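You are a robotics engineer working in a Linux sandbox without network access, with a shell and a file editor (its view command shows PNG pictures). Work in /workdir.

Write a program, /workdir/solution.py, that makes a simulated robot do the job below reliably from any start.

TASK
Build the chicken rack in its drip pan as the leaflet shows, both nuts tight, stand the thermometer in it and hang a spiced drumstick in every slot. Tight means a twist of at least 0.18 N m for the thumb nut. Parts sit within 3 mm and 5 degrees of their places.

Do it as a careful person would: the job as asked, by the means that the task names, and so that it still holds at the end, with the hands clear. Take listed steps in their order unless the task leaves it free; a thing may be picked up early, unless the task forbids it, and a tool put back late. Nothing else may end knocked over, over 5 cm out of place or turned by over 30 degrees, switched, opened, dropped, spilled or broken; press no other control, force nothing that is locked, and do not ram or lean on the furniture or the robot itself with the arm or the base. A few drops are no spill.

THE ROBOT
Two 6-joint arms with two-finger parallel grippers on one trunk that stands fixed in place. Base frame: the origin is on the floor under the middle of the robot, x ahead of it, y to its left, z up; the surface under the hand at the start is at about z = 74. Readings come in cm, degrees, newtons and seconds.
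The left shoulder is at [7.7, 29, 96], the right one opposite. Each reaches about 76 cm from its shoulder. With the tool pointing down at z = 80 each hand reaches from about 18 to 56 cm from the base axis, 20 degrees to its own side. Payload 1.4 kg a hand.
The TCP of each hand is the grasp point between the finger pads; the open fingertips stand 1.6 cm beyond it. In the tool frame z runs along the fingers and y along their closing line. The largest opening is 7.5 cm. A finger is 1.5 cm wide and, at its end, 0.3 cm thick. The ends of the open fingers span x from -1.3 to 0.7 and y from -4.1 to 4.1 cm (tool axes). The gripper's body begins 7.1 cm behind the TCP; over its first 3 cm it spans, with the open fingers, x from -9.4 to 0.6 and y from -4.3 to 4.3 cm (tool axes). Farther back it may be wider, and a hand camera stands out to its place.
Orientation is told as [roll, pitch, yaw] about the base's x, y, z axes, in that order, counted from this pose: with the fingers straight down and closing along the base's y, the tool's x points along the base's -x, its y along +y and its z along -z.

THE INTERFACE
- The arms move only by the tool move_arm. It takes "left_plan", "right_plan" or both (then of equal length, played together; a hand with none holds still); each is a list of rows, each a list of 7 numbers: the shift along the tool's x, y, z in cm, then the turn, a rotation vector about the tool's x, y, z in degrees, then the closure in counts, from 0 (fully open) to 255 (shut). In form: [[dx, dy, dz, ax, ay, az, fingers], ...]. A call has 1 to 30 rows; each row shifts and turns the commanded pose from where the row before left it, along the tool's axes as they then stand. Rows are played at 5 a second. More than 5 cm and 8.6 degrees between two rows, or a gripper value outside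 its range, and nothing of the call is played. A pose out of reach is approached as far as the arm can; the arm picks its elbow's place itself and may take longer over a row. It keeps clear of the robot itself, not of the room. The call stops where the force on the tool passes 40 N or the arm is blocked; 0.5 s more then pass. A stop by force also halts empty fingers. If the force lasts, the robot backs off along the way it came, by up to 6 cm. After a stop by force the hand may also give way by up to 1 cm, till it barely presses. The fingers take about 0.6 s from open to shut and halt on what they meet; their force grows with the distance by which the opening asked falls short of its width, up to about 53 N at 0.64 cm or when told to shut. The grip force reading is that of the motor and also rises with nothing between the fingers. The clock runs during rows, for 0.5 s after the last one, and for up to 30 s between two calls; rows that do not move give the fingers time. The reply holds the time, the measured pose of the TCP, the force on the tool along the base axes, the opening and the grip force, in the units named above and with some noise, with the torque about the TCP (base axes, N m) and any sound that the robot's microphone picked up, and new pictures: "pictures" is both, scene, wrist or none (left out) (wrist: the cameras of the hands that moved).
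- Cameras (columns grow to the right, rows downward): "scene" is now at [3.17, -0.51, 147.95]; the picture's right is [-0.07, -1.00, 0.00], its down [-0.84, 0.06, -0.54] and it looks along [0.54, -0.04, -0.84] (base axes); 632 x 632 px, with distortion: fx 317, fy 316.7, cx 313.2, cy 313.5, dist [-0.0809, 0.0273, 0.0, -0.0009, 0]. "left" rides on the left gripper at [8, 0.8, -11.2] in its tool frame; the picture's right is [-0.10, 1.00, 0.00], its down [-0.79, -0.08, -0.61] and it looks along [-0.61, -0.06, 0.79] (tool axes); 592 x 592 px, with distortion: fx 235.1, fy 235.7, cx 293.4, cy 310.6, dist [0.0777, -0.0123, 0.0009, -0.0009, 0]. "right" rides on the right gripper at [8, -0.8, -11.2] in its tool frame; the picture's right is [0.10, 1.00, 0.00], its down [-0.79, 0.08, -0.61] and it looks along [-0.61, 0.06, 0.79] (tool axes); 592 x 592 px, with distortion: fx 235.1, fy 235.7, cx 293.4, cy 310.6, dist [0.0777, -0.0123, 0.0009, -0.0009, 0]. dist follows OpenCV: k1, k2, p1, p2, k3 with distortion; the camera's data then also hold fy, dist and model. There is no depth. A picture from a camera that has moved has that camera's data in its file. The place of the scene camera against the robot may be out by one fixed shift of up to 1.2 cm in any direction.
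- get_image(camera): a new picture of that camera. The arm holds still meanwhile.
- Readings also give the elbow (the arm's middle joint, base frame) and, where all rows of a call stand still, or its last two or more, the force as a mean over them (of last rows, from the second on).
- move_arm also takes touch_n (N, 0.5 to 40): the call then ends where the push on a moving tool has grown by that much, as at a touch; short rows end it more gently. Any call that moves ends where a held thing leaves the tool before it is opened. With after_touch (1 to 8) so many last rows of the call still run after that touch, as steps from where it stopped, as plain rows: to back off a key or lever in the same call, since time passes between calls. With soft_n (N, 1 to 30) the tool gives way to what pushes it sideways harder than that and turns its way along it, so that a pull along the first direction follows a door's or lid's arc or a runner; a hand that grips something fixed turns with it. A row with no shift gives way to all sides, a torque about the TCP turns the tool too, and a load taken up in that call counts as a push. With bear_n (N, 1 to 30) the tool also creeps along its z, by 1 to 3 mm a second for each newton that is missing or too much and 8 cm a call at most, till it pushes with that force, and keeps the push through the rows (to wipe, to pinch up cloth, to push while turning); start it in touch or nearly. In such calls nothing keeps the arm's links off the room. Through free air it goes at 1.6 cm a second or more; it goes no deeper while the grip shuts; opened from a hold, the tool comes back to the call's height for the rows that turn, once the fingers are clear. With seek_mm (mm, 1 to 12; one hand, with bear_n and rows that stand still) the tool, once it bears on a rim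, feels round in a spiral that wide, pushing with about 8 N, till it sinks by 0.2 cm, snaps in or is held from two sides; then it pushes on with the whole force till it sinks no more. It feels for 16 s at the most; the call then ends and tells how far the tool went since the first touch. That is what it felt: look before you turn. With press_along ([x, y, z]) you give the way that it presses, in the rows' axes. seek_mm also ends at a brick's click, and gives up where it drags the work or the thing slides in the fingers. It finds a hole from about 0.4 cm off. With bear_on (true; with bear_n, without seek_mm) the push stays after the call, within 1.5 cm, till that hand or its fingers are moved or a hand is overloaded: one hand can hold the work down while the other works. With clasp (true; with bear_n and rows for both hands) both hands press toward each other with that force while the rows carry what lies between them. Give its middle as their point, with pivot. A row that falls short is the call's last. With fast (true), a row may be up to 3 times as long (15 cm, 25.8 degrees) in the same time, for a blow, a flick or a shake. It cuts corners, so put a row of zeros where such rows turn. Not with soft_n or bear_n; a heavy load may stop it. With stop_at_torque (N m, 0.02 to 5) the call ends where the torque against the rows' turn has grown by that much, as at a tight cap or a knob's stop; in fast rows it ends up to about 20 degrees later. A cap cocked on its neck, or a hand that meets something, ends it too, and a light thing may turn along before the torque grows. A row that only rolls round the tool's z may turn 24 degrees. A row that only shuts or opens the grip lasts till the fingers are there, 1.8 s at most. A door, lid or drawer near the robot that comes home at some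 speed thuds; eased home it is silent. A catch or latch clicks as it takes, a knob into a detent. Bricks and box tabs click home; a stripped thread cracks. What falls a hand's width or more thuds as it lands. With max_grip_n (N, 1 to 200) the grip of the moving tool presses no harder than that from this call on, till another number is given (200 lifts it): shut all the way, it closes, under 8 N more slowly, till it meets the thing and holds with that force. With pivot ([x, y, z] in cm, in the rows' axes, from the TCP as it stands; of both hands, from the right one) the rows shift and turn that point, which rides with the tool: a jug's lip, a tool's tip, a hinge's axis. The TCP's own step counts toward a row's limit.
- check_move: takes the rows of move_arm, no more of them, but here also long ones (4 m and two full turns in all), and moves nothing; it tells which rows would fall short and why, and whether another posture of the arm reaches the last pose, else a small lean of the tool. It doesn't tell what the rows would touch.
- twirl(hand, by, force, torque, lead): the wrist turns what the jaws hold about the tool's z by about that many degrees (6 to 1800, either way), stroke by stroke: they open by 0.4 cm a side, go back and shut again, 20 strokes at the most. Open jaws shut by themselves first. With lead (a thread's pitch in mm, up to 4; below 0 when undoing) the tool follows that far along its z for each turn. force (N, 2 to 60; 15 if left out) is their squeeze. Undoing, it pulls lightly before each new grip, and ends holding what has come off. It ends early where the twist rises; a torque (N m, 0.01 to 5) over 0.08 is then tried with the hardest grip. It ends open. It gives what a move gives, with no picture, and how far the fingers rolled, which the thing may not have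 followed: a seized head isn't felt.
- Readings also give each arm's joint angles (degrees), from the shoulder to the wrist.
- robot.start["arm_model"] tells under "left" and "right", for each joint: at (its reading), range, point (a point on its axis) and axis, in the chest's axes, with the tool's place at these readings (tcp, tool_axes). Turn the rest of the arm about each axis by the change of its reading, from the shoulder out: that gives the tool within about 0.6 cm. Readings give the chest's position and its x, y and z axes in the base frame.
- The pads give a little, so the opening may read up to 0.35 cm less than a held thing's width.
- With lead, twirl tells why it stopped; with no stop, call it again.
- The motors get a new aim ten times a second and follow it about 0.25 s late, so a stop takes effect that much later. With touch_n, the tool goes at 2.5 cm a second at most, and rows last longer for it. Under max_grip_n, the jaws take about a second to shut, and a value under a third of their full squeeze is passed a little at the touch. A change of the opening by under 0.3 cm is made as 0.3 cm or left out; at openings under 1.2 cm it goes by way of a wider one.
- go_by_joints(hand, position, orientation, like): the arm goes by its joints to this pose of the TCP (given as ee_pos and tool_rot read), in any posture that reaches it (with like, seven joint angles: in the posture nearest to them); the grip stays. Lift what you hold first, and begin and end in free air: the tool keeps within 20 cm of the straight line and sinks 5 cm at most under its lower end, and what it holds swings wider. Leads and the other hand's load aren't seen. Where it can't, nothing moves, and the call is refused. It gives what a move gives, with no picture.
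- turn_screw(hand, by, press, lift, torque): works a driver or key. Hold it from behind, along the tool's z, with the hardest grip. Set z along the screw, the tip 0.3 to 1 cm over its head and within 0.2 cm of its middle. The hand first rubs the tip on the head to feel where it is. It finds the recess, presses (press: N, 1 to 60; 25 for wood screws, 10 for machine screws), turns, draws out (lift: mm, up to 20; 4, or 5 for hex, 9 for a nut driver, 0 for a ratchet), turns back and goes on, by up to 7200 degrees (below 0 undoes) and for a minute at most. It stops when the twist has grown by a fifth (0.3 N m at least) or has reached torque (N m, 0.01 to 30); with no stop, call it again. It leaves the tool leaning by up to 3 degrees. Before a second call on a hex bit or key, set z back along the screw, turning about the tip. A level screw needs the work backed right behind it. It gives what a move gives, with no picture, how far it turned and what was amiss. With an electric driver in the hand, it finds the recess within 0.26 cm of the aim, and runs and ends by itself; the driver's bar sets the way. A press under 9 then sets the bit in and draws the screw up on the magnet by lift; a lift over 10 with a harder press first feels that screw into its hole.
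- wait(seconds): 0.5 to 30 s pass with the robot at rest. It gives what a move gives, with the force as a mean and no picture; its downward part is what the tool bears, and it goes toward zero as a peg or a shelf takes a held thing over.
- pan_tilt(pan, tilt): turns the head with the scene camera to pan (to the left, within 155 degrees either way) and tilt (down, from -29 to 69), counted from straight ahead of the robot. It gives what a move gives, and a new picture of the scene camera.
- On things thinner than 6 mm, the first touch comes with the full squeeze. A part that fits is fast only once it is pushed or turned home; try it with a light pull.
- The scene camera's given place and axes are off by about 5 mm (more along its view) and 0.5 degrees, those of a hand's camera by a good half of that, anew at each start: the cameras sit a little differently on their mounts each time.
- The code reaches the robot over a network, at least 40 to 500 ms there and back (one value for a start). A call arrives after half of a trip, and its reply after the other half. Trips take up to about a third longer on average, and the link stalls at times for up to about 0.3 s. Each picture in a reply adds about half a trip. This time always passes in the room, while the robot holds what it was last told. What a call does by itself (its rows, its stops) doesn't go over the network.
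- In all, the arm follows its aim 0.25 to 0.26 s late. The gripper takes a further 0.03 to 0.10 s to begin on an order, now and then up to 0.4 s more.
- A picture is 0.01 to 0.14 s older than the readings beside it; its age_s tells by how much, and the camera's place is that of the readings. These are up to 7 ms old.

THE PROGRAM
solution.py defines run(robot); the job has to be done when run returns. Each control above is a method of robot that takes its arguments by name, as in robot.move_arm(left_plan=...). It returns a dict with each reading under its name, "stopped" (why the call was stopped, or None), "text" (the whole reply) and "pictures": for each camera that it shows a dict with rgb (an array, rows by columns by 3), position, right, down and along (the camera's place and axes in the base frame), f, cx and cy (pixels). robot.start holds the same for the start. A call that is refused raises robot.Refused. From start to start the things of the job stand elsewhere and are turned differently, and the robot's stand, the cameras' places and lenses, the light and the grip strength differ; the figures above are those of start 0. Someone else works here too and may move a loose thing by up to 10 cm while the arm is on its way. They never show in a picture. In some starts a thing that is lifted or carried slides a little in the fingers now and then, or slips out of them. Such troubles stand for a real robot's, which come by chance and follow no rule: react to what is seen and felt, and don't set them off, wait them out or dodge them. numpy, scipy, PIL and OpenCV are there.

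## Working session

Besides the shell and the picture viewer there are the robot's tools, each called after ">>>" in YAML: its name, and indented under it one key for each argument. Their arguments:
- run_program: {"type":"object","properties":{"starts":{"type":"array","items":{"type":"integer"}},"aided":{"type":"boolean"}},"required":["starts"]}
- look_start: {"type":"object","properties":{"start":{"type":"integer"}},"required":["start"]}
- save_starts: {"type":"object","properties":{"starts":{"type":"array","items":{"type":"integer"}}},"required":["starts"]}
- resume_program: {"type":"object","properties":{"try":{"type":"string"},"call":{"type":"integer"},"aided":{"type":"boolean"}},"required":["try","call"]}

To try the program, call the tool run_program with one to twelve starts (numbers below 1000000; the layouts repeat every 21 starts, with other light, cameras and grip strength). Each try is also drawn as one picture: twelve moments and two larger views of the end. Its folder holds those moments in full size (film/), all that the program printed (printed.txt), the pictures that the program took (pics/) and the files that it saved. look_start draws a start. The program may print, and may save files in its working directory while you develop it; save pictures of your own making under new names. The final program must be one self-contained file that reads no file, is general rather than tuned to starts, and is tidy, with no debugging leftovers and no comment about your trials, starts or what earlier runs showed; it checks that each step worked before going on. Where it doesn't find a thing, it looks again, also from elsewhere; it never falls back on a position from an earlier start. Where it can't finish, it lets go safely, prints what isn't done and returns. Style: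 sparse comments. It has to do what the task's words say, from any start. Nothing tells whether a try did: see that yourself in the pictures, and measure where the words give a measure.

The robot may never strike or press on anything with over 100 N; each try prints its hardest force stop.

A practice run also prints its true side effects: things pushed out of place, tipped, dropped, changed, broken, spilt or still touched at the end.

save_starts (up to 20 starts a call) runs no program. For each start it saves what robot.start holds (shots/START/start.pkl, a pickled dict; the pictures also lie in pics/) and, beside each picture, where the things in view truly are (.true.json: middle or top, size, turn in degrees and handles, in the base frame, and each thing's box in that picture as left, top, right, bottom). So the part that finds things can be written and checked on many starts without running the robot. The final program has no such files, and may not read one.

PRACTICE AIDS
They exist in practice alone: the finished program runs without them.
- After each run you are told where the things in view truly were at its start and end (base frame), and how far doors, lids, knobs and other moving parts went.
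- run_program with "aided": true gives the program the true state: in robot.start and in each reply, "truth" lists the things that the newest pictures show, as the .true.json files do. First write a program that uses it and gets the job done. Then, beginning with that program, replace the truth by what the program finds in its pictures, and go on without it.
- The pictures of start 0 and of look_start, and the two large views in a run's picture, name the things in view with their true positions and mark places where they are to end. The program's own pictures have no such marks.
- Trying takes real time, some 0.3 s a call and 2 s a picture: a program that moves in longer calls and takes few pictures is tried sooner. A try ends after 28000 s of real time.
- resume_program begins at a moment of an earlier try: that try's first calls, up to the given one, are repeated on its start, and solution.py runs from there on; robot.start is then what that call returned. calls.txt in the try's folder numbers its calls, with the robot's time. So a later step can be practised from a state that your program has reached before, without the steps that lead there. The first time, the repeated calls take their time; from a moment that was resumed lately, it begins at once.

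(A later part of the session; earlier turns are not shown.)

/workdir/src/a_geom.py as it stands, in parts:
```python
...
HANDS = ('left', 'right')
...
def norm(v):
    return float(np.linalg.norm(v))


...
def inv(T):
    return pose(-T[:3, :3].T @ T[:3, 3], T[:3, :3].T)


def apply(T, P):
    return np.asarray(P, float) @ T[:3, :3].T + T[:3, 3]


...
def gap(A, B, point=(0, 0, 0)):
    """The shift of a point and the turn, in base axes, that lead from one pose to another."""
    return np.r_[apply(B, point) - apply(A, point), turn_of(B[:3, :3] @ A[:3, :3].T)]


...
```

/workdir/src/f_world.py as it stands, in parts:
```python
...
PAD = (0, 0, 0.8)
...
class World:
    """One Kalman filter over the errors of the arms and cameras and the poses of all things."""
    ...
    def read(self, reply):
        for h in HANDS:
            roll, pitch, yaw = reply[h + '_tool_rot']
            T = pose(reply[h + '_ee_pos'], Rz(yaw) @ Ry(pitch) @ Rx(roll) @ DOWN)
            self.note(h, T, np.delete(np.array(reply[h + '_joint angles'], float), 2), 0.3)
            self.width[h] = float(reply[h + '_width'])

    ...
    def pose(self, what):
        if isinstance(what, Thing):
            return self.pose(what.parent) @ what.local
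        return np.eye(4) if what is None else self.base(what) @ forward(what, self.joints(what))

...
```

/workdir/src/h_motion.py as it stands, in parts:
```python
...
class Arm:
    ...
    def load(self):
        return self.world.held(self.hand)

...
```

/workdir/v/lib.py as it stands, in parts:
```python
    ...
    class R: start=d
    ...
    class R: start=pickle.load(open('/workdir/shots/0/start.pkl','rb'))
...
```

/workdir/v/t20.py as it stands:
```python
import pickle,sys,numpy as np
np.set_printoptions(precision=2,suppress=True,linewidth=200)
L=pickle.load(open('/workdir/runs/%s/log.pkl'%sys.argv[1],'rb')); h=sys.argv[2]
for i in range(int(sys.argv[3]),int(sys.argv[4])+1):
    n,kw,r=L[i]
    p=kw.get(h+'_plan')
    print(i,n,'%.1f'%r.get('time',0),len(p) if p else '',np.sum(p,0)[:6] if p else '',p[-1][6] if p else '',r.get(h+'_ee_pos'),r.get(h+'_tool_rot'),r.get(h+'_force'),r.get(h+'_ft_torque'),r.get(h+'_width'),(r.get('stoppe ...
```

View /workdir/v/a.png

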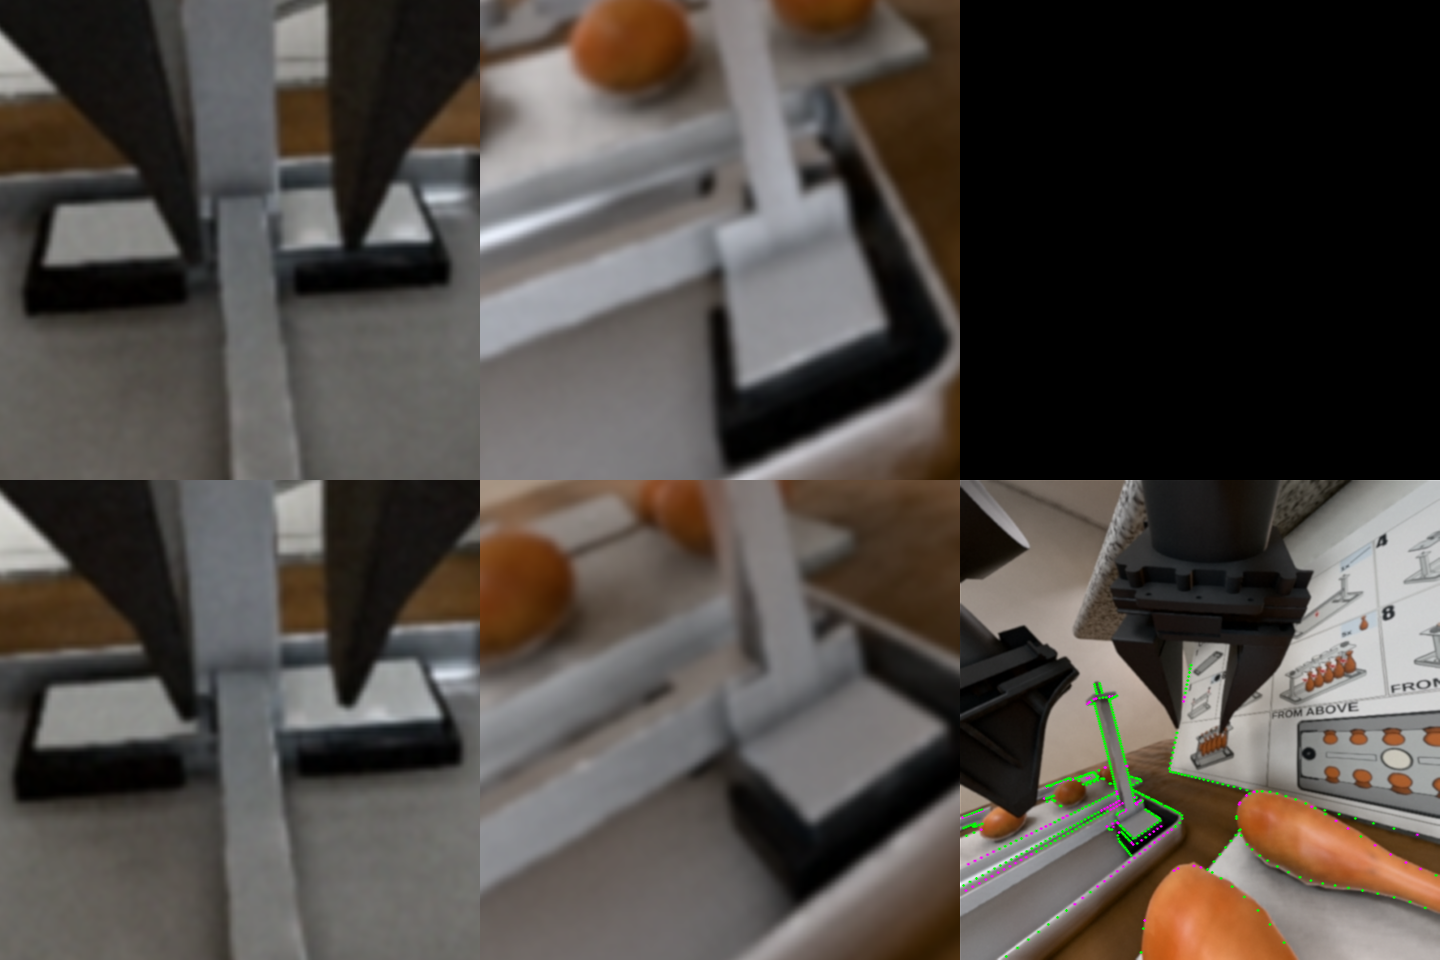

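```bash
cd /workdir; cat > v/sum.py <<'E'
# compact per-step summary of dbg.txt
import sys,re,glob
for d in sys.argv[1:]:
  for f in sorted(glob.glob('/workdir/runs/%s/dbg.txt'%d),key=lambda f:int(re.findall(r'start(\d+)',f)[0])):
    print('\n==',f.split('/')[-2],end='')
    for l in open(f):
        w=l.split()
        if len(w)<2: continue
        v=[float(x) for x in re.findall(r'-?\d+\.\d*',l)]
        if w[1]=='STEP': print('\n ' if 'drum' not in l or ' 1 ' in l or ' 6 ' in l else ' |',w[0],' '.join(w[2:-2]).replace('the ','').replace('drumstick ','d')+':',end='')
        elif w[1]=='DETOUR': print(' DETOUR',end='')
        elif w[1]=='over': print(' o',end='')
        elif w[1]=='stir': print('s',end='')
        elif w[1]=='seen': print(' S%.1f'%v[2],end='')
        elif w[1] in('left','hung'): print(' L%.2f'%max(map(abs,v if w[1]=='left' else v[:3])),end='')
        elif w[1] in('TIGHT',): print(' '+' '.join(w[1:]),end='')
        elif w[1]=='TROUBLE': print(' !!%s %s'%(w[0],re.sub(r'stopped in row|; the commanded pose is now the measured one','',' '.join(w[2:]).split('[')[0])),end='')
        elif 'heard' in l: print(' HEARD@%s %s'%(w[0],re.findall(r"heard: ([^']*)",l)[0]),end='')
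        elif w[1]=='END': print('\n END',w[0],l.count("'")//2,'open, sim %.0f wall %.0f'%tuple(v[-2:]),end='')
        elif 'Error' in l: print('\n',l,end='')
print()
E
python v/sum.py '027_start1[35679]' | cut -c1-150 | grep -v "near nut"; awk '$1>=21 && $1<=46' runs/027_start14/dbg.txt | cut -c1-170;  awk '$1>=282' runs/027_start19/dbg.txt | grep -v -E " see |settle|jaws" | cut -c1-150 | head -50
```

```text
== 027_start13
  22 far upright: o o o S-0.5 L0.06
  69 near upright: o S-0.5 L0.06
  106 brace: os o S-0.4 os os os os os os os S-0.5 L0.06
  204 rail: o o os S-0.9 o S-0.4 L0.10
 END 446 13 open, sim 904 wall 1427
== 027_start15
  24 far upright: o S-0.5 L0.04
  58 near upright: os S-0.5 L0.06
  93 brace: o S-0.8 o S-0.6 L0.28
  145 rail: o S-0.6 o S-0.7 L0.10
 END 406 13 open, sim 800 wall 1223
== 027_start16
  24 far upright: o S-0.5 L0.07
  60 near upright: o S-0.7 L0.05
  92 brace: o S-0.6 o S-0.4 L0.13
  141 rail: !!147 the rail is not where it was 
  157 rail: o o S-0.6 o S-0.7 L0.11
 END 460 13 open, sim 878 wall 1300
== 027_start17
  25 far upright: o o S-0.4 L0.06
  68 near upright: o o S-0.5 L0.03
  113 brace: os os S-0.5 os S-0.4 L0.37 L0.36 !!180 the brace does not sit right 
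  181 brace: o S0.0 o S-0.4 o S-0.3 L0.11
  232 rail: !!243  6 (left hand): the held thing left the tool 
  257 rail: o o S-0.4 o S-0.7 L0.11
 END 553 13 open, sim 1061 wall 1581
== 027_start19
  23 far upright: o os S-0.7 L0.13
  60 near upright: o S-0.4 L0.07
  90 brace: o o S-0.2 os S-0.1 o S-0.5 os o S-0.4 L1.02 L1.17 !!177 the brace does not sit right 
  178 brace: o S-0.4 o os S-0.7 L0.17
  225 rail: o S-0.5 o o o S-0.6 L0.10
 END 568 13 open, sim 1115 wall 1628
  21 see r inn 0.24 pa9 d999
  21 find block 2s 0.42(50,-41) 0.15(23,-28) 0.15(21,-15)
  21 find thermometer 3s 0.71(56,-34) 0.36(87,-50) 0.27(87,-31)
  21 find nut 1s 0.70(43,-39) 0.47(33,-47) 0.23(55,2) 0.19(30,2)
  21 STEP the far upright 57.1 38.2
  21 PLAN upright 0s left w 2.2 3.8 at [ 26. -37.  89.] q [70. 64. 49.  4. 74. -7.] to [56. -1. 89.] q [ 19.  58.  54.  34.  31. -52.] cost 0.7 1.4 2.6
  27 see l inn 0.09 up8 bl7 d | up 0.89 moved 0.04/0.1 [-0.02  0.05 -0.03]
  29 see l inn 0.07 up9 bl8 d | up 0.86 moved 0.16/0.1 [ 0.   -0.1  -0.03]
  31 see l inn 0.07 up8 d | up 0.89 moved 0.08/0.0 [-0.03 -0.17 -0.04]
  36 settle [0.1  0.01 0.17] [0.05 0.08 0.14] [0.1  0.06 0.21] [ 0.12 -0.05  0.36] [0.04 0.17 0.05] [0.01 0.18 0.05]
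  37 jaws (0, 200) 2.16 53.8
  39 see l inn 0.24 up6 d | up 0.90 moved 0.17/0.5 [-0.02 -0.11 -0.12]
  39 TROUBLE no free way for the left arm ['fit_upright2117', 'bring1948', 'travel1437', 'route1370']
  40 STEP the far upright 70.4 105.2
  40 TROUBLE no free way for the left arm ['fit_upright2117', 'bring1948', 'travel1437', 'route1370']
  41 STEP the far upright 70.4 110.3
  41 TROUBLE no free way for the left arm ['fit_upright2117', 'bring1948', 'travel1437', 'route1370']
  42 STEP the far upright 70.4 115.7
  45 TEXT stopped in row 8 (left hand): the held thing left the tool; the commanded pose is now the measured one ['stopped in row 8 (left hand): the held thing left the t
  45 TROUBLE stopped in row 8 (left hand): the held thing left the tool; the commanded pose is now the measured one ['fit_upright2117', 'bring1948', 'travel1441', 'follow
 282   left [ 0.03 -0.01  0.09] [ 0.04 -0.01  0.1 ] [ 0.03 -0.09  0.02] [ 0.05 -0.09  0.02]
 282 STEP the near nut 465.6 495.0
 282 PLAN nut 2s right w 2.85 4.5 at [ 25. -50.  76.] q [-55.  26. 130.  25.  91.  75.] to [25. -4. 92.] q [47. 20. 97. 64. 89. 47.] cost 0.8 0.9 2.1
 306   over [ 0.02  0.03  0.08  0.11  0.16 -0.16]
 307   dip [-0.03 -0.04 -0.32 -1.06  1.26 -0.16] [-1.  -0.3  2.3]
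 308   dip [-0.04 -0.03 -0.32 -1.03  1.28 -0.16] [0.8 0.  3.8]
 310   seen [-0.04 -0.03 -0.31 -1.08  1.11 -0.15]
 313 TEXT False ['heard: thud']
 314 TEXT False ['heard: thud']
 318 TROUBLE the nut is not where it was ['fit_nut2179', 'leave2074', 'confirm1653']
 328 find nut 1s 0.20(32,-5) 0.17(25,-11) 0.16(27,-5) 0.16(32,8)
 333 find nut 1s 0.34(28,-19) 0.32(35,-18) 0.28(42,-17) 0.27(48,-17)
 340 find nut 1s 0.28(50,5) 0.24(25,18) 0.24(42,3) 0.23(25,23)
 347 find nut 1s 0.28(43,-18) 0.27(49,-17) 0.25(35,-18) 0.25(53,-8)
 354 find nut 1s 0.23(52,5) 0.21(47,5) 0.21(40,16) 0.20(37,3)
 361 find nut 0s 0.30(28,-22) 0.29(35,-23) 0.21(18,-33) 0.14(34,-53)
 368 find nut 1s 0.17(45,22) 0.17(26,23) 0.13(17,32) 0.12(40,23)
 375 find nut 1s 0.18(42,-36) 0.18(42,-31) 0.16(51,-49) 0.14(56,-34)
 381 find nut 0s 0.14(51,16) 0.12(35,25) 0.12(41,25) 0.11(67,27)
 381 TROUBLE the nut cannot be found ['recover1986', 'seek1769']
 381 STEP the near nut 699.0 708.3
 381 PLAN nut 1s right w 2.85 4.5 at [ 42. -39.  76.] q [-13.  42. 101.  30.  91.   3.] to [25. -4. 92.] q [ 50.  15. 102.  59.  95.  50.] cost 0.8 0.
 405   over [-0.05 -0.04 -0.03 -0.14  0.48 -0.25]
 407   dip [-0.05 -0.02 -0.31 -1.07  1.24 -1.18] [-1.  -0.1  0.7]
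 408   dip [ 0.02  0.06 -0.5  -1.12  1.29 -1.23] [-0.3 -1.7  0.4]
 410   seen [ 0.01  0.07 -0.52 -1.    1.08 -1.24]
 416   left [0.02 0.   0.04] [ 0.02 -0.01  0.04]
 416 TURN right 528 296 0.00011459665254114654
 425   stroke 231 sum 231 0 h 0.64 [ 0.16  0.12 -0.26 -0.43 -0.8 ] [1.1 0.2 0.7] [0.12, -0.03, 0.04] 2.82
 429   stroke 231 sum 462 0 h 0.58 [ 0.07 -0.07  0.11 -0.12 -0.86] [ 0.8 -0.6  3.1] [0.08, 0.15, 0.02] 2.68
 433   stroke 231 sum 692 0 h 0.53 [ 0.19 -0.13  0.17 -0.54 -1.05] [ 1.5 -0.7  1.6] [0.04, 0.01, 0.04] 2.71
 439   stroke 232 sum 925 0 h 0.48 [ 0.07 -0.1   0.05 -0.4  -1.16] [ 1.2 -0.8  1.8] [0.11, 0.12, 0.04] 2.79
 446   stroke 231 sum 1156 0 h 0.33 [-0.01  0.14  0.09 -0.04 -0.63] [0.6 1.9 1.8] [-0.12, 0.16, 0.02] 2.71
 451   stroke 232 sum 1388 0 h 0.28 [ 0.04 -0.01  0.01 -0.43 -0.91] [2.  0.  1.8] [0.09, 0.04, 0.04] 2.79
 456   stroke 232 sum 1620 0 h 0.23 [ 0.02 -0.06 -0.02 -0.19 -0.75] [ 1.1 -0.8  1.3] [0.02, 0.04, 0.04] 2.73
 463   stroke 233 sum 1853 0 h 0.18 [ 0.03  0.01 -0.04 -0.16 -0.99] [1.6 0.6 0.1] [0.01, 0.01, 0.04] 2.77
 471   stroke 231 sum 2084 0 h 0.08 [ 0.05  0.08  0.01 -0.36 -0.86] [ 1.3 -0.8  2. ] [0.06, 0.09, 0.0] 2.75
 479 TEXT stopped in row 11 (right hand): the torque grew by the amount asked; the commanded pose is now the measured one ['stopped in row 11 (right h
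 479   stroke 111 sum 2195 1 h 0.03 [0.18 0.29 0.13 0.66 0.09] [-0.7  0.5  3.6] [-0.05, -0.16, -0.35] 2.66
 490   stroke 62 sum 2258 0 h 0.01 [ 0.19  0.1  -0.08  0.07 -0.21] [0.7 1.4 2.1] [-0.03, 0.02, 0.25] 2.68
 493 TEXT out of reach ['right hand out of reach, approached as far as the arm can: row 1 (row 1: joint 6 at its end (1 is at the shoulder); short by 
 494 STEP the near nut 953.7 750.7
 494 TURN right 528 296 0.00011459665254114654
 504 TEXT stopped in row 4 (right hand): the torque grew by the amount asked; the commanded pose is now the measured one ['stopped in row 4 (right han
 504   stroke 2 sum 2 1 h 0.01 [ 0.13 -0.08 -0.02 -0.58 -0.12] [0.4 0.3 0.1] [0.12, -0.1, -0.18] 2.75
 510   stroke 50 sum 52 0 h 0.02 [ 0.18  0.11 -0.05  0.27 -0.25] [1.  0.8 1.7] [-0.05, -0.04, 0.43] 2.66
 514   stroke 230 sum 282 0 h 0.01 [-0.91  1.12  0.39  2.31  1.28] [-0.8  3.3  2.1] [-0.08, 0.05, 0.07] 2.2
 518   stroke 229 sum 511 0 h 0.00 [-0.04  0.11 -0.   -0.4  -1.04] [1.5 0.6 2.1] [-0.03, -0.01, 0.38] 2.79
 523 TEXT stopped in row 21 (right hand): the held thing left the tool; the commanded pose is now the measured one ['stopped in row 21 (right hand): t
 523 TROUBLE stopped in row 21 (right hand): the held thing left the tool; the commanded pose is now the measured one ['fit_nut2180', 'tighten2229', '
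```

```bash
cd /workdir; v/py v/t20.py 027_start19 right 304 314 | grep -v get_image;  v/py v/t20.py 027_start19 right 406 414 | grep -v get_image; awk '$1>=300 && $1<=311 || $1>=400 && $1<=411' runs/027_start19/dbg.txt | grep -E " see " | cut -c1-150; v/py v/show.py 027_start19 400 305:h,0,0,0:45 306:h,0,0,0:45  310:h,0,0,0:45:x 309:h,0,0,0:45 310:h,0,0,0:45 410:h,0,0,0:45:x && echo ok
```

```text
304 move_arm 545.0 6 [ 0.53 -0.56  1.07  0.59 -2.55  1.05] 255 [24.82, -4.61, 94.13] [0.6, 0.7, 5.1] [0.3, 2.1, 0.1] [-0.01, 0.02, 0.03] 2.77 
307 move_arm 547.4 5 [-0.05 -0.17  1.85  2.4   3.66  0.01] 255 [24.77, -4.71, 93.27] [-0.5, 2.0, 5.0] [-1.0, -0.3, 2.3] [0.0, -0.05, 0.03] 2.77 
308 move_arm 549.0 5 [-0.02 -0.03 -0.01  0.03  0.07  0.04] 255 [24.76, -4.7, 93.27] [-0.4, 2.0, 5.0] [0.8, 0.0, 3.8] [0.01, -0.05, 0.03] 2.77 
311 move_arm 551.3 5 [ 0.04 -0.15 -0.53 -1.99 -3.61 -1.22] 255 [24.73, -4.73, 93.25] [0.8, 0.5, 5.4] [2.0, 1.6, 3.6] [0.0, 0.0, 0.02] 2.77 
312 move_arm 552.2 1 [-0.03  0.17 -0.27 -0.35  0.94  0.82] 255 [24.69, -4.74, 93.26] [0.8, 0.6, 5.3] [-0.6, -0.9, 1.0] [0.01, 0.02, 0.0] 2.77 
313 move_arm 553.2 1 [0. 0. 0. 0. 0. 0.] 124 [24.73, -4.75, 93.27] [0.9, 0.7, 5.2] [-1.2, -0.3, 0.3] [-0.01, -0.01, -0.01] 3.87 
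314 move_arm 555.9 10 [-0.38 -0.24 -5.51 -0.96 -0.8   0.26] 124 [24.92, -5.0, 97.99] [1.1, 0.4, 5.1] [-0.3, -0.1, -0.6] [-0.01, -0.02, -0.03] 3.87 
406 move_arm 756.1 6 [-0.42 -0.09 -0.82 -0.39 -0.91  1.65] 255 [24.91, -4.66, 93.44] [-0.6, -6.1, 3.9] [0.6, -0.1, -0.2] [0.0, -0.01, 0.01] 2.73 
407 move_arm 757.7 5 [ 0.4  -0.08  1.44  1.69  2.61 -0.83] 255 [24.88, -4.64, 92.73] [-1.5, -5.1, 4.0] [-1.0, -0.1, 0.7] [0.0, 0.03, -0.01] 2.73 
408 move_arm 759.4 5 [-0.03  0.08 -0.01 -0.13  0.02 -0.  ] 255 [24.94, -4.52, 92.56] [-1.5, -5.1, 4.0] [-0.3, -1.7, 0.4] [0.16, 0.03, -0.01] 2.73 
411 move_arm 761.8 5 [-0.01 -0.09 -0.54 -2.22 -3.49 -2.17] 255 [24.83, -4.69, 92.52] [-0.9, -6.3, 5.2] [1.6, 1.6, 1.1] [-0.13, 0.09, -0.05] 2.73 
412 move_arm 762.6 1 [-0.06  0.1  -0.04  0.4   1.19  1.13] 255 [24.82, -4.69, 92.52] [-0.9, -6.2, 5.3] [-0.2, 0.2, -0.7] [-0.13, 0.09, -0.03] 2.71 
413 move_arm 763.7 1 [0. 0. 0. 0. 0. 0.] 124 [24.82, -4.69, 92.52] [-0.9, -6.1, 5.3] [0.1, -0.3, 0.1] [-0.02, 0.02, 0.04] 3.81 
414 move_arm 766.3 10 [-0.19  0.11 -5.48 -0.71 -0.76  0.34] 124 [24.35, -4.81, 97.06] [-1.1, -5.9, 4.8] [0.5, 0.0, -1.0] [0.01, -0.01, 0.0] 3.81 
 303 see rl inn 0.09 0.04 up8 ra8 nu8 th9 bl8 up8 br9 d999999999 | pa 0.94 moved 0.03/0.0 | nu 0.81 moved 0.44/1.2
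 306 see rl inn 0.08 0.04 up8 ra8 nu9 th8 bl9 up7 br9 d999999889 | pa 0.96 moved 0.01/0.0 | nu 0.77 moved 0.02/0.1
 310 see rl inn 0.02 0.04 up9 ra8 nu8 th9 bl9 up8 br9 d99999998 | pa 0.95 moved 0.01/0.0 | nu 0.78 moved 0.01/0.1
 402 see rl inn 0.04 0.08 up8 ra8 th8 bl9 up9 br9 d9999799987 | pa 0.85 moved 0.02/0.0 | nu 1.00 moved 0.02/0.2
 405 see rl inn 0.04 0.02 up8 ra8 th9 bl9 up8 br9 d9999799887 | pa 0.84 moved 0.01/0.0 | nu 1.00 moved 0.02/0.3
 410 see rl inn 0.02 0.03 up8 ra8 th8 bl9 up9 br9 d9989799878 | pa 0.84 moved 0.01/0.0 | nu 1.00 moved 0.01/0.2
ok
```

View /workdir/v/a.png

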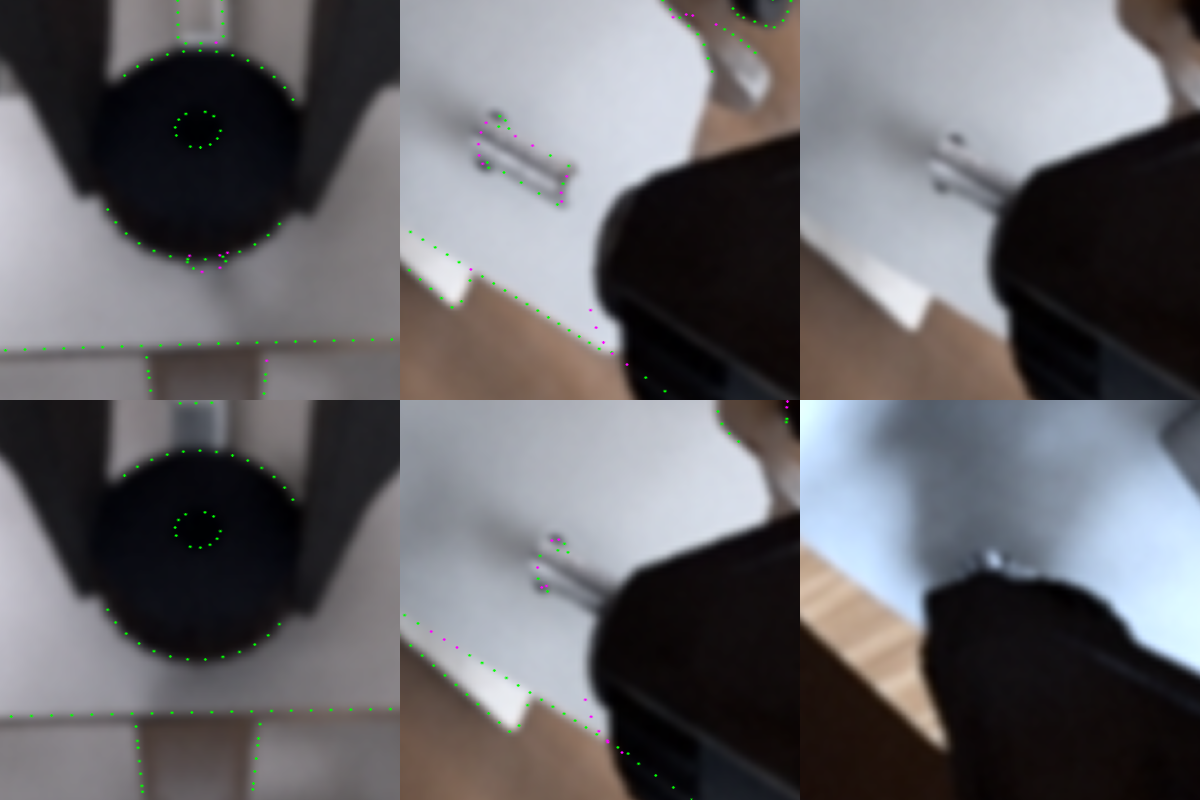

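```bash
cd /workdir
v/py v/t20.py 027_start14 left 37 47 | grep -v get_image | cut -c1-200; v/py v/t20.py 027_start17 left 242 244 | cut -c1-200; grep -E "find" runs/027_start14/dbg.txt | tail -9 | cut -c1-120;  ls runs/027_start14/film | tr '\n' ' '; ls runs/027_start14/pics | grep png | sed -n 12,20p | tr '\n' ' '; cat v/mont.py; cat src/g_find.py
```

```text
37 move_arm 96.6 1 [0. 0. 0. 0. 0. 0.] 255 [25.9, -36.82, 89.25] [-9.9, -63.5, -77.6] [-0.7, -0.3, -0.3] [-0.04, 0.01, 0.05] 2.16 
38 move_arm 99.1 9 [-7.41  0.11 -2.97 -0.7  -4.29  1.37] 255 [26.09, -36.64, 92.79] [-10.2, -63.0, -77.1] [0.1, 1.3, -3.2] [0.0, -0.06, -0.01] 2.16 
40 move_arm 105.2 2 [0. 0. 0. 0. 0. 0.] 255 [26.15, -36.63, 92.94] [-10.2, -63.1, -77.1] [-0.9, -0.6, -2.9] [-0.01, 0.0, -0.03] 2.16 
41 move_arm 110.3 2 [0. 0. 0. 0. 0. 0.] 255 [26.17, -36.66, 93.11] [-10.2, -63.3, -77.1] [0.1, -0.4, -3.8] [-0.04, -0.02, 0.03] 2.16 
42 move_arm 115.7 2 [0. 0. 0. 0. 0. 0.] 255 [26.17, -36.65, 93.23] [-10.1, -63.4, -77.2] [-0.3, -0.6, -2.6] [-0.02, 0.0, 0.0] 2.16 
43 move_arm 121.5 8 [-16.99  -1.9  -11.84  11.27 -10.82   8.19] 255 [25.52, -31.25, 112.51] [-7.2, -75.0, -92.0] [-1.3, 0.3, -1.3] [0.03, -0.04, 0.05] 2.16 
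44 move_arm 125.3 15 [ 26.44  16.17 -19.41  18.95   7.   -53.83] 255 [42.45, -6.66, 95.57] [-73.4, -35.8, -31.2] [-0.4, 0.4, -1.5] [0.07, -0.17, 0.04] 2.16 
45 move_arm 128.2 11 [ -2.44  13.64  -8.11 -25.73   1.85  45.88] 255 [53.8, -2.06, 93.89] [-28.7, -64.1, -63.9] [-0.1, -0.1, -0.6] [0.02, -0.03, -0.02] 0.0 stopped in row 
46 move_arm 129.2 2 [0. 0. 0. 0. 0. 0.] 255 [53.8, -2.07, 93.91] [-28.8, -64.1, -63.9] [0.6, 0.2, -0.3] [-0.04, -0.04, 0.0] 0.0 
47 move_arm 130.3 1 [0. 0. 0. 0. 0. 0.] 214 [53.79, -2.08, 93.9] [-28.8, -64.1, -63.9] [-2.7, 0.5, 0.5] [0.02, 0.0, -0.01] 1.2 
242 move_arm 432.3 1 [0. 0. 0. 0. 0. 0.] 255 [50.13, 34.17, 76.06] [2.0, -40.6, -17.8] [-3.1, 0.3, 2.0] [0.03, -0.03, -0.01] 0.97 
243 move_arm 434.0 9 [-6.66  1.37 -3.95 -1.72 -5.98  1.67] 255 [52.55, 34.51, 81.18] [5.5, -46.0, -20.5] [-1.4, 1.0, -1.0] [0.01, -0.04, -0.05] 0.0 stopped in row 
244 move_arm 435.1 2 [0. 0. 0. 0. 0. 0.] 255 [52.42, 34.55, 81.06] [5.4, -45.7, -20.3] [-0.5, 0.1, 0.3] [0.01, -0.03, 0.0] 0.0 
  59 find upright 4s 0.20(45,-15) 0.19(65,1) 0.16(55,-8) 0.14(50,11)
  65 find upright 3s 0.13(71,-18) 0.11(74,-23) 0.07(63,-15) 0.06(67,-12)
  72 find upright 3s 0.16(49,11) 0.14(52,25) 0.12(46,24) 0.11(48,5)
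  81 find upright 2s 0.29(19,-0) 0.14(35,-28) 0.13(22,-33) 0.12(28,-10)
  89 find upright 2s 0.31(18,27) 0.12(46,14) 0.09(41,26) 0.08(38,29)
  96 find upright 2s 0.12(66,-24) 0.11(63,-55) 0.09(37,-43) 0.09(56,-55)
 103 find upright 3s 0.24(56,50) 0.18(62,50) 0.17(51,50) 0.16(40,50)
 111 find upright 2s 0.10(20,-35) 0.08(19,-48) 0.08(18,-44) 0.07(22,-56)
 118 find upright 2s 0.21(19,44) 0.14(18,35) 0.14(19,40) 0.12(24,42)
00_0s.png 01_25s.png 02_44s.png 03_77s.png 04_105s.png 05_142s.png 06_161s.png 07_199s.png 08_225s.png 09_270s.png 10_310s.png 11_335s.png 038_left.png 040_left.png 042_left.png 052_left.png 074_right.png 078_right.png 079_scene.png 081_right.png 085_right.png import sys,cv2,numpy as np
# usage: mont.py out cols scale crop(x0,y0,x1,y1 or -) files...   (hand pictures are turned upright)
out,cols,sc,crop=sys.argv[1],int(sys.argv[2]),float(sys.argv[3]),sys.argv[4]
ims=[]
for f in sys.argv[5:]:
    im=cv2.imread(f)
    if 'left' in f or 'right' in f: im=im[::-1,::-1]
    if crop!='-':
        x0,y0,x1,y1=map(int,crop.split(',')); im=im[y0:y1,x0:x1]
    im=cv2.resize(im,None,fx=sc,fy=sc,interpolation=cv2.INTER_CUBIC if sc>1 else cv2.INTER_AREA)
    cv2.putText(im,f.split('/')[-1][:-4],(3,14),0,.5,(0,0,255),1)
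    ims.append(im)
H=max(i.shape[0] for i in ims);W=max(i.shape[1] for i in ims)
ims=[cv2.copyMakeBorder(i,0,H-i.shape[0],0,W-i.shape[1],0) for i in ims]
while len(ims)%cols: ims.append(ims[0]*0)
cv2.imwrite(out,np.vstack([np.hstack(ims[i:i+cols]) for i in range(0,len(ims),cols)]))

# ---------------------------------------------------------------- finding things

# For each kind: its colour, the turn after which it looks the same, and the ways in which it can lie.
KINDS = {
    'table': (None, 0, [pose()]),
    'leaflet': ('grey', 60, [pose()]),
    'board': ('laden', 180, [pose()]),
    'drumstick': ('orange', 360, [pose(1.9 * Z, Rx(96))]),
    'pan': ('grey', 180, [pose()]),
    'rail': ('grey', 180, [pose()]),
    'brace': ('grey', 180, [pose(0.6 * Z)]),
    'upright': ('grey', 180, [pose(), pose(1.4 * Z, Ry(91.3)), pose(1.4 * Z, Ry(-91.3))]),
    'block': ('pine', 90, [pose()]),
    'thermometer': ('grey', 360, [pose(1.8 * Z, Rx(90)), pose(1.1 * Z, Rx(77)), pose(4.15 * Z, Rx(180))]),
    'nut': ('black', 0, [pose(), pose(1.8 * Z, Rx(180))]),
}
ALIKE = {'grey': ('grey', 'laden', 'orange', 'black'), 'black': ('black', 'grey'), 'orange': ('orange',),
         'laden': ('laden',), 'pine': ('laden', 'orange', 'grey')}


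class Template:
    """Points on, just inside and just outside the outline of a shape in one picture."""

    def __init__(self, shape, T, view, C, count):
        self.view, self.to_camera, self.origin = view, inv(C), T[:3, 3]
        eye = apply(inv(T), C[:3, 3])
        E = shape.outline(eye)
        total = np.cumsum(np.linalg.norm(E[:, 3:6], axis=1))
        E = E[np.searchsorted(total, (np.arange(count) + 0.5) / count * total[-1])]
        P = E[:, :3]
        across = unit(np.cross(E[:, 3:6], eye - P))
        across *= np.where((across * E[:, 6:9]).sum(1) < 0, -1, 1)[:, None]
        middles = (P + np.roll(P, count // 3, 0))[::2] / 2
        probes = np.r_[P + 0.6 * across, P - 1.0 * across, P - 0.5 * across, middles]
        on = np.split(shape.hides(eye, 3 * probes - 2 * eye), [count, 2 * count, 3 * count])
        inner = P - np.select(on[1:3], [0.5, 0.3], 0.16)[:, None] * across
        self.inner, self.outer = apply(T, np.r_[inner[~on[0]], middles[on[3]]]), apply(T, probes[:count][~on[0]])
        seen = ~shape.hides(eye, P)
        self.edges = apply(T, P[seen])
        uv, along, outward = (view.project(apply(inv(C) @ T, P + d)) for d in (0, E[:, 3:6], 0.1 * across))
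        normal = unit((along - uv)[:, ::-1] * [1, -1])
        self.weights = field_weights(normal * np.sign((normal * (outward - uv)).sum(1))[:, None], E[:, 9])[seen]

    def trim(self, world, thing):
        """Drops the points that are out of sight; gives the share that is left."""
        P = np.r_[self.inner, self.outer, self.edges]
        seen = self.view.inside(apply(self.to_camera, P))
        seen &= ~world.hidden(self.view.camera, inv(self.to_camera)[:3, 3], np.maximum(P, [-999, -999, TABLE + 0.7]), thing)
        a, b, c = np.split(seen, [len(self.inner), len(P) - len(self.edges)])
        self.inner, self.outer, self.edges, self.weights = self.inner[a], self.outer[b], self.edges[c], self.weights[c]
        return min(a.mean(), b.mean(), c.mean())

    def read(self, image, points, moves):
        """The picture's values at the points, for each move (x, y, turn) of the shape."""
        c, s = np.cos(np.radians(moves[:, 2:])), np.sin(np.radians(moves[:, 2:]))
        x, y, z = (points - self.origin).T
        P = np.stack([c * x - s * y + moves[:, :1], s * x + c * y + moves[:, 1:2], z + 0 * c], -1)
        return self.view.at(image, self.view.project(apply(self.to_camera, P + self.origin).astype(np.float32)))

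    def contrast(self, image, moves):
        return self.read(image, self.inner, moves).mean(1) - self.read(image, self.outer, moves).mean(1)

    def sharpness(self, blur, moves):
        return (self.read(self.view.edge_field(blur), self.edges, moves) * self.weights).sum(2).mean(1)


def ground(world, P):
    """The height of the table, a board or the pan's floor under each point."""
    height = np.full(len(P), TABLE)
    for t in world.all('board') + world.all('pan'):
        if t.known:
            over = t.shape.distance(apply(inv(world.pose(t)), P) * [1, 1, 0] + 0.15 * Z) < 0
            height[over] = TABLE + (BOARD if t.kind == 'board' else FLOOR)
    return height


def on_table(world, P, inset=0.0):
    table = world.one('table')
    return (abs(apply(inv(table.local), P))[:, :2] < np.array(TABLE_HALF) - inset).all(1) | (not table.known)


def spots(world, centre, radius, step):
    line = np.arange(-radius, radius + 0.1, step)
    P = np.stack(np.meshgrid(line, line, [0]), -1).reshape(-1, 3)
    P = P[np.linalg.norm(P, axis=1) <= radius] + [*centre[:2], TABLE]
    return P[on_table(world, P)]


class Finder:
    """Searches one picture for a thing that lies on the table."""

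    def __init__(self, world, view, thing):
        self.world, self.view, self.thing = world.then(view), view, thing
        self.camera = self.world.camera(view.camera)[0]
        self.colour, self.period, self.rests = KINDS[thing.kind]
        self.step, self.turn = 1.0 if thing.shape.extent > 17 else 0.6, min(20, 90 / thing.shape.extent)
        self.image = self.unexplained() if self.colour else None

    def unexplained(self):
        """The map of the thing's colour, toned down where the robot or another thing accounts for it."""
        world, view = self.world, self.view
        mask = np.zeros(view.rgb.shape[:2], np.uint8)
        bodies = [(t.shape.solids[self.colour == 'black' and t.kind == 'pan':], world.pose(t)) for t in world.things
                  if t.known and t is not self.thing and (t.kind == 'leaflet' or KINDS[t.kind][0] in ALIKE[self.colour])]
        bodies += [(gripper_shape(round(world.width[h], 1)).solids, world.pose(h)) for h in HANDS]
        for solids, T in bodies + [(STAND.solids, pose())]:
            for *_, corners in solids:
                t = np.linspace(0, 1, 9 if np.ptp(corners) > 20 else 1)[:, None, None, None]
                P = apply(inv(self.camera) @ T, (corners + t * (corners[:8, None] - corners)).reshape(-1, 3))
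                P = P[P[:, 2] > 0.5 * abs(P[:, :2]).max(1)]
                if len(P):
                    hull = cv2.convexHull(view.project(P).round().astype(np.int32))
                    cv2.fillConvexPoly(mask, hull, 1)
                    cv2.polylines(mask, [hull], True, 1, 2)
        return np.where(mask, 0.2 * view.colour(self.colour), view.colour(self.colour))

    def guesses(self, grid, fallen, by_edges):
        """Rough poses with their scores."""
        grid, found = grid[self.view.inside(apply(inv(self.camera), grid), -20)], []
        for rest in self.rests[:None if fallen else 1] if len(grid) else ():
            for yaw in np.arange(-self.period / 2, self.period / 2 + 0.1, self.turn):
                T = pose(grid.mean(0), Rz(yaw)) @ rest
                template = Template(self.thing.shape, T, self.view, self.camera, 48)
                moves = grid - grid.mean(0)
                if by_edges:
                    scores = template.sharpness(2.5, moves)
                else:
                    moves = moves[template.read(self.image, template.inner[-2:], moves).max(1) > 0.15]
                    moves = moves[template.read(self.image, template.inner[::7], moves).mean(1) > 0.3]
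                    scores = template.contrast(self.image, moves) + template.sharpness(2.5, moves)
                for _ in range(12 if len(moves) else 0):
                    best = scores.argmax()
                    found.append((scores[best], shifted(T, moves[best])))
                    scores[np.linalg.norm(moves - moves[best], axis=1) < 2] = -1
        return found


def distinct(found, count):
    picked = []
    for score, T in sorted(found, key=lambda f: -f[0]):
        if score > 0 and len(picked) < count and all(norm(gap(T, U) * np.repeat([1, 0.05], 3)) > 2 for _, U in picked):
            picked.append((score, T))
    return picked


def find(world, views, thing, centre, radius, fallen=False, count=8):
    """The likeliest poses of a thing, judged in all the pictures together, with their scores, best first."""
    finders = [Finder(world, view, thing) for view in views]
    first, found = finders[0], []
    grid = spots(world, centre, radius, first.step)
    modes = [True] if first.image is None else [False, True] if fallen and radius < 16 else [False]
    guesses = [g for f in finders for by_edges in modes for g in distinct(f.guesses(grid, fallen, by_edges), count)]
    for _, T in distinct(guesses, 3 * count):
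        T = shifted(T, (ground(world, T[None, :3, 3])[0] - TABLE) * Z * bool(MASS.get(thing.kind)))
        judges = []
        for f in finders:
            template = Template(thing.shape, T, f.view, f.camera, 110)
            pixels = f.view.f[0] / norm(f.camera[:3, 3] - T[:3, 3])
            weight = template.trim(f.world, thing) ** 2 * min(1, pixels * thing.shape.extent / 20)
            judges += [(f, template, weight, pixels)] * bool(weight > 0.03)
        best, scores = np.zeros(3), np.zeros(1)
        for scale in (0.8, 0.5, 0.25, 0.1) if judges else ():
            moves = best + world.rng.normal(size=(50, 3)) * [first.step, first.step, 0.7 * min(first.turn, first.period)] * scale
            moves[0], scores = best, 0
            for f, template, weight, pixels in judges:
                sharpness = template.sharpness(2.5 if scale * pixels > 2 else 1.2, moves)
                scores += weight * (1.4 * sharpness + 0.6 * (sharpness if f.image is None else template.contrast(f.image, moves)))
            best = moves[scores.argmax()]
        found.append((scores.max() / (sum(j[2] for j in judges) + 0.2),
                      pose(T[:3, 3] + [best[0], best[1], 0], Rz(best[2]) @ T[:3, :3])))
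    return distinct(found, 3 * count)
```

```bash
cd /workdir; R=runs/027_start14; python -c "
import cv2;print(cv2.imread('$R/film/04_105s.png').shape)"; python v/mont.py v/a.png 2 1 - $R/film/04_105s.png $R/film/05_142s.png $R/pics/074_right.png $R/pics/078_right.png
```

```text
(400, 640, 3)
```

View /workdir/v/a.png

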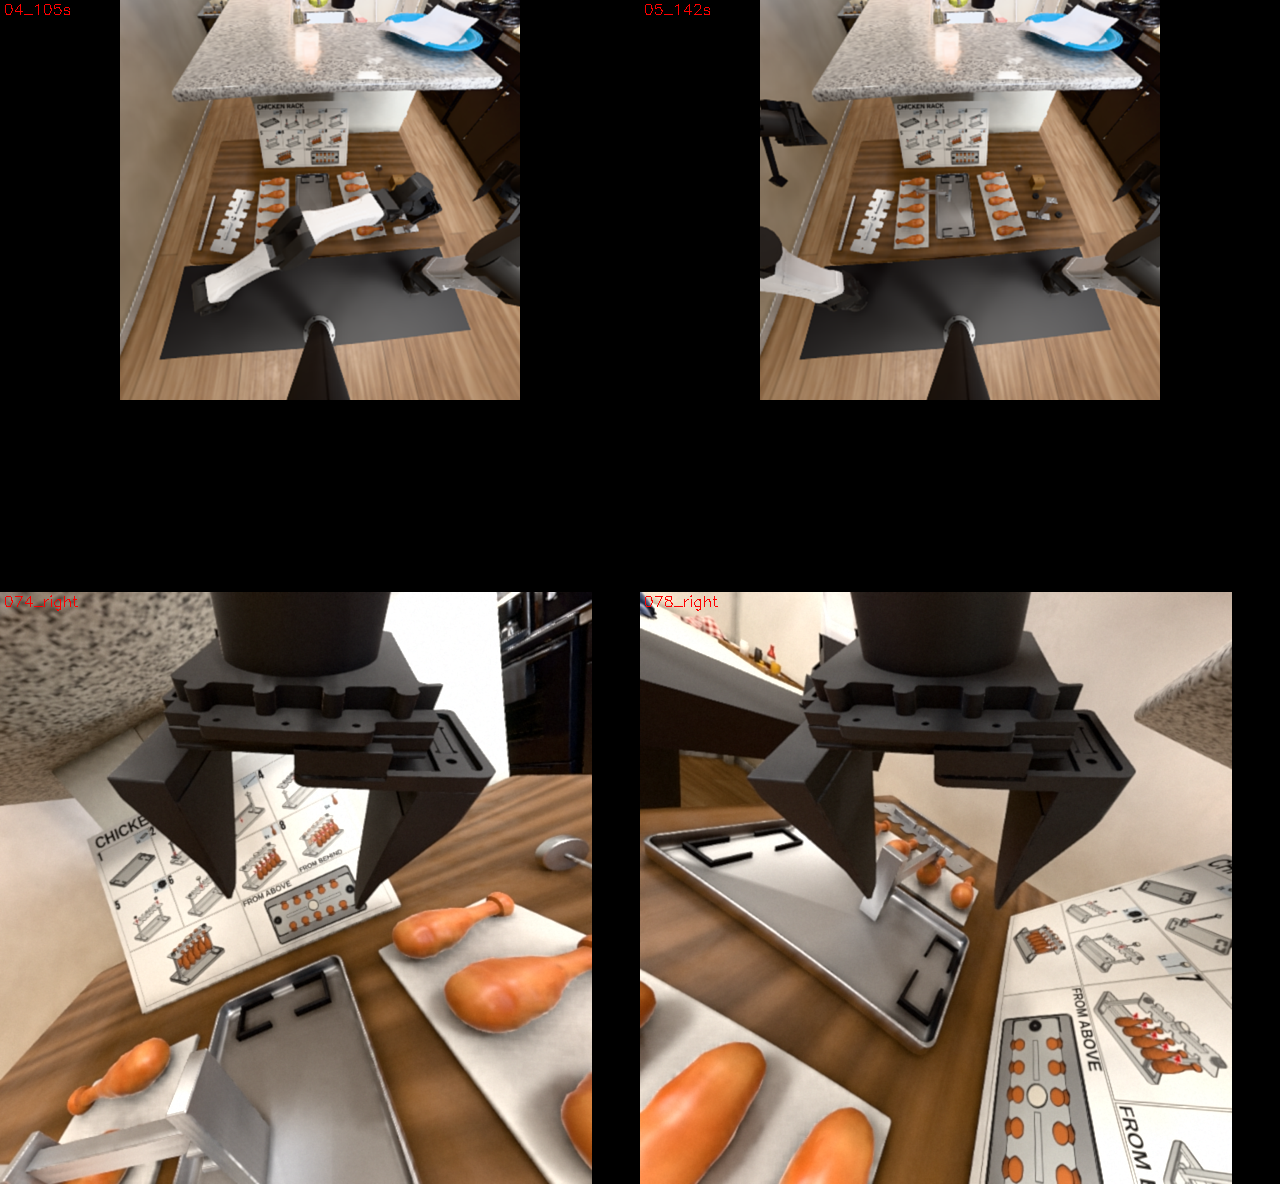

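```bash
cd /workdir; cat > v/t21.py <<'E'
exec(open('/workdir/v/lib.py').read())
w=World(pickle.load(open('/workdir/shots/0/start.pkl','rb')))
for f in sorted(sum((glob.glob('/workdir/runs/%s/log.pkl'%a) for a in sys.argv[1:]),[])):
    L=pickle.load(open(f,'rb')); prev={}; out=[]
    for i,(n,kw,r) in enumerate(L):
        if 'world' not in r: continue
        things,w.x,rd=r['world'][:3]; w.q,w.side,w.width,w.head=rd
        for t,(k,par,loc) in zip(w.things,things):
            if par in HANDS:
                if t in prev:
                    p=apply(inv(prev[t]),PAD); d=gap(prev[t],loc,p); R=w.pose(par)[:3,:3]
                    if norm(d[:3])>.22 and norm(d[3:])<60: out.append('%d %s %s %.0f'%(i,t.kind[:4],R@d[:3],norm(d[3:])))
                prev[t]=loc
            else: prev.pop(t,0)
    print(f.split('/')[-2],' | '.join(out[:9]))
E
v/py v/t21.py '027*' '025*' | cut -c1-420; grep -h -E "PLAN rail|PLAN upr" runs/027*/dbg.txt | cut -c6-150; grep -h -A12 "PLAN rail" runs/027*/dbg.txt | grep jaws
```

```text
025_start3 48 drum [ 0.12  0.22 -0.12] 22
027_start11 139 brac [ 0.22  0.02 -0.06] 0 | 161 brac [ 0.29 -0.03  0.04] 1 | 180 brac [ 0.47  0.03 -0.04] 0
027_start12 245 brac [-0.19  0.01 -0.16] 3 | 277 brac [ 0.52 -0.01 -0.97] 3 | 303 brac [ 0.72 -0.04  0.07] 1 | 310 brac [ 0.8  -0.08 -0.14] 2 | 347 brac [-0.25  0.01 -0.  ] 1
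027_start13 
027_start14 
027_start15 126 brac [0.26 0.01 0.09] 0
027_start16 
027_start17 
027_start19 120 brac [0.54 0.08 0.17] 1 | 123 brac [-0.22 -0.03  0.13] 1 | 208 brac [-0.   -0.08  0.75] 1 | 302 nut [ 0.27  0.03 -0.37] 1
PLAN upright 0s right w 4.0 5.6 at [ 43. -39.  89.] q [-19.   4. 133.  -1.  71. -18.] to [61. -3. 89.] q [ 31.  54.  57.  27. 113.  23.] cost 0.7
PLAN upright 0s right w 4.0 5.6 at [ 33. -37.  89.] q [-11.   8. 117.  49.  86. -33.] to [34. -3. 90.] q [42. 32. 83. 60. 94. 43.] cost 0.4 0.5 1
PLAN upright 0s right w 4.0 5.6 at [ 33. -41.  89.] q [-25.  -9. 136.  24.  76. -24.] to [52. -3. 89.] q [ 34.  47.  60.  46. 108.  32.] cost 0.9
PLAN upright 0s right w 2.2 3.8 at [ 25. -40.  81.] q [-12.  31. 118.  53. 101. -25.] to [25. -2. 81.] q [43. 49. 83. 66. 73. 42.] cost 0.5 0.7 1
PLAN upright 0s right w 4.0 5.6 at [ 39. -43.  89.] q [-28.  -5. 143.  -3.  72. -17.] to [63. -3. 89.] q [ 30.  53.  57.  26. 112.  22.] cost 2.0
PLAN upright 0s right w 2.2 3.8 at [ 35. -43.  89.] q [-30.  12. 113.  53.  98.  62.] to [36. -3. 90.] q [ 45.  30.  86.  59.  83. -44.] cost 0.4
PLAN rail 0s left w 0.8 2.4 at [45. 34. 76.] q [ -6.  33. 123.  -7.  87.  -5.] to [46. -3. 91.] q [ 42.  47.  57.  51. 110.  37.] cost 0.8 0.7 2.
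PLAN upright 0s left w 2.2 3.8 at [ 26. -37.  89.] q [70. 64. 49.  4. 74. -7.] to [56. -1. 89.] q [ 19.  58.  54.  34.  31. -52.] cost 0.7 1.4 2.
PLAN upright 0s right w 4.0 5.6 at [ 39. -40.  89.] q [-20.  -0. 133.  10.  77. -16.] to [59. -4. 89.] q [ 30.  55.  50.  40. 109.  25.] cost 0.7
PLAN upright 0s right w 4.0 5.6 at [ 32. -46.  89.] q [-26.  21. 103.  58.  90. -27.] to [32. -3. 90.] q [41. 33. 82. 65. 89. 41.] cost 0.4 0.5 1
PLAN rail 0s left w 0.8 2.4 at [53. 31. 76.] q [-2. 44. 98. 16. 87. -8.] to [42. -3. 92.] q [ 46.  40.  67.  57. 106.  43.] cost 0.8 0.6 1.8
PLAN upright 0s right w 4.0 5.6 at [ 37. -37.  89.] q [-13.  -4. 133.  20.  94.   6.] to [53. -3. 89.] q [ 32.  46.  62.  43. 105.  25.] cost 0.6
PLAN upright 0s right w 2.2 3.8 at [ 25. -43.  81.] q [-28.  35. 111.  58.  97. -15.] to [27. -5. 81.] q [39. 48. 86. 67. 76. 33.] cost 0.5 0.7 1
PLAN rail 0s left w 0.8 2.4 at [36. 32. 76.] q [ -2.  26. 129.  10.  92.   7.] to [37. -4. 92.] q [ 47.  45.  56.  69. 102.  50.] cost 0.7 0.9 2.
PLAN rail 0s left w 0.8 2.4 at [40. 41. 76.] q [-16.  29. 126.   2.  87.  -7.] to [37. -4. 92.] q [ 50.  39.  68.  59. 108.  51.] cost 0.8 0.6 1.
PLAN upright 0s right w 4.0 5.6 at [ 48. -40.  89.] q [-24.  17. 121.  -6.  56. -27.] to [64. -4. 89.] q [ 27.  55.  59.  14. 112.  17.] cost 0.7
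PLAN upright 0s right w 2.2 3.8 at [ 36. -39.  89.] q [-21.  16. 107.  56.  98.  72.] to [38. -4. 90.] q [ 39.  35.  77.  63.  83. -50.] cost 0.4
PLAN rail 0s left w 0.8 2.4 at [49. 35. 76.] q [-10.  36. 121. -14.  75. -19.] to [47. -4. 91.] q [ 45.  45.  63.  41. 116.  37.] cost 0.9 0.8 2.
PLAN rail 0s left w 0.8 2.4 at [49. 36. 76.] q [-10.  37. 119. -13.  74. -19.] to [47. -4. 91.] q [ 45.  45.  63.  41. 116.  37.] cost 0.9 0.8 2.
PLAN upright 0s right w 4.0 5.6 at [ 33. -46.  89.] q [-34.  -2. 130.  26.  72. -32.] to [51. -1. 89.] q [ 35.  47.  61.  44. 104.  24.] cost 0.5
PLAN upright 0s right w 2.2 3.8 at [ 25. -42.  81.] q [-20.  35. 112.  57.  98. -19.] to [25. -5. 81.] q [42. 49. 85. 67. 76. 32.] cost 0.5 0.7 1
PLAN rail 0s left w 0.8 2.4 at [37. 32. 76.] q [ -4.  26. 130.  10.  90.  -0.] to [35. -3. 92.] q [ 49.  36.  73.  63. 102.  55.] cost 0.7 0.5 1.
 215 jaws (0, 200) 0.99 49.7
 157 jaws (0, 200) 0.95 58.8
 166 jaws (0, 200) 0.96 56.0
 242 jaws (0, 200) 0.97 55.9
 265 jaws (0, 200) 0.97 55.8
 238 jaws (0, 200) 0.97 54.9
```

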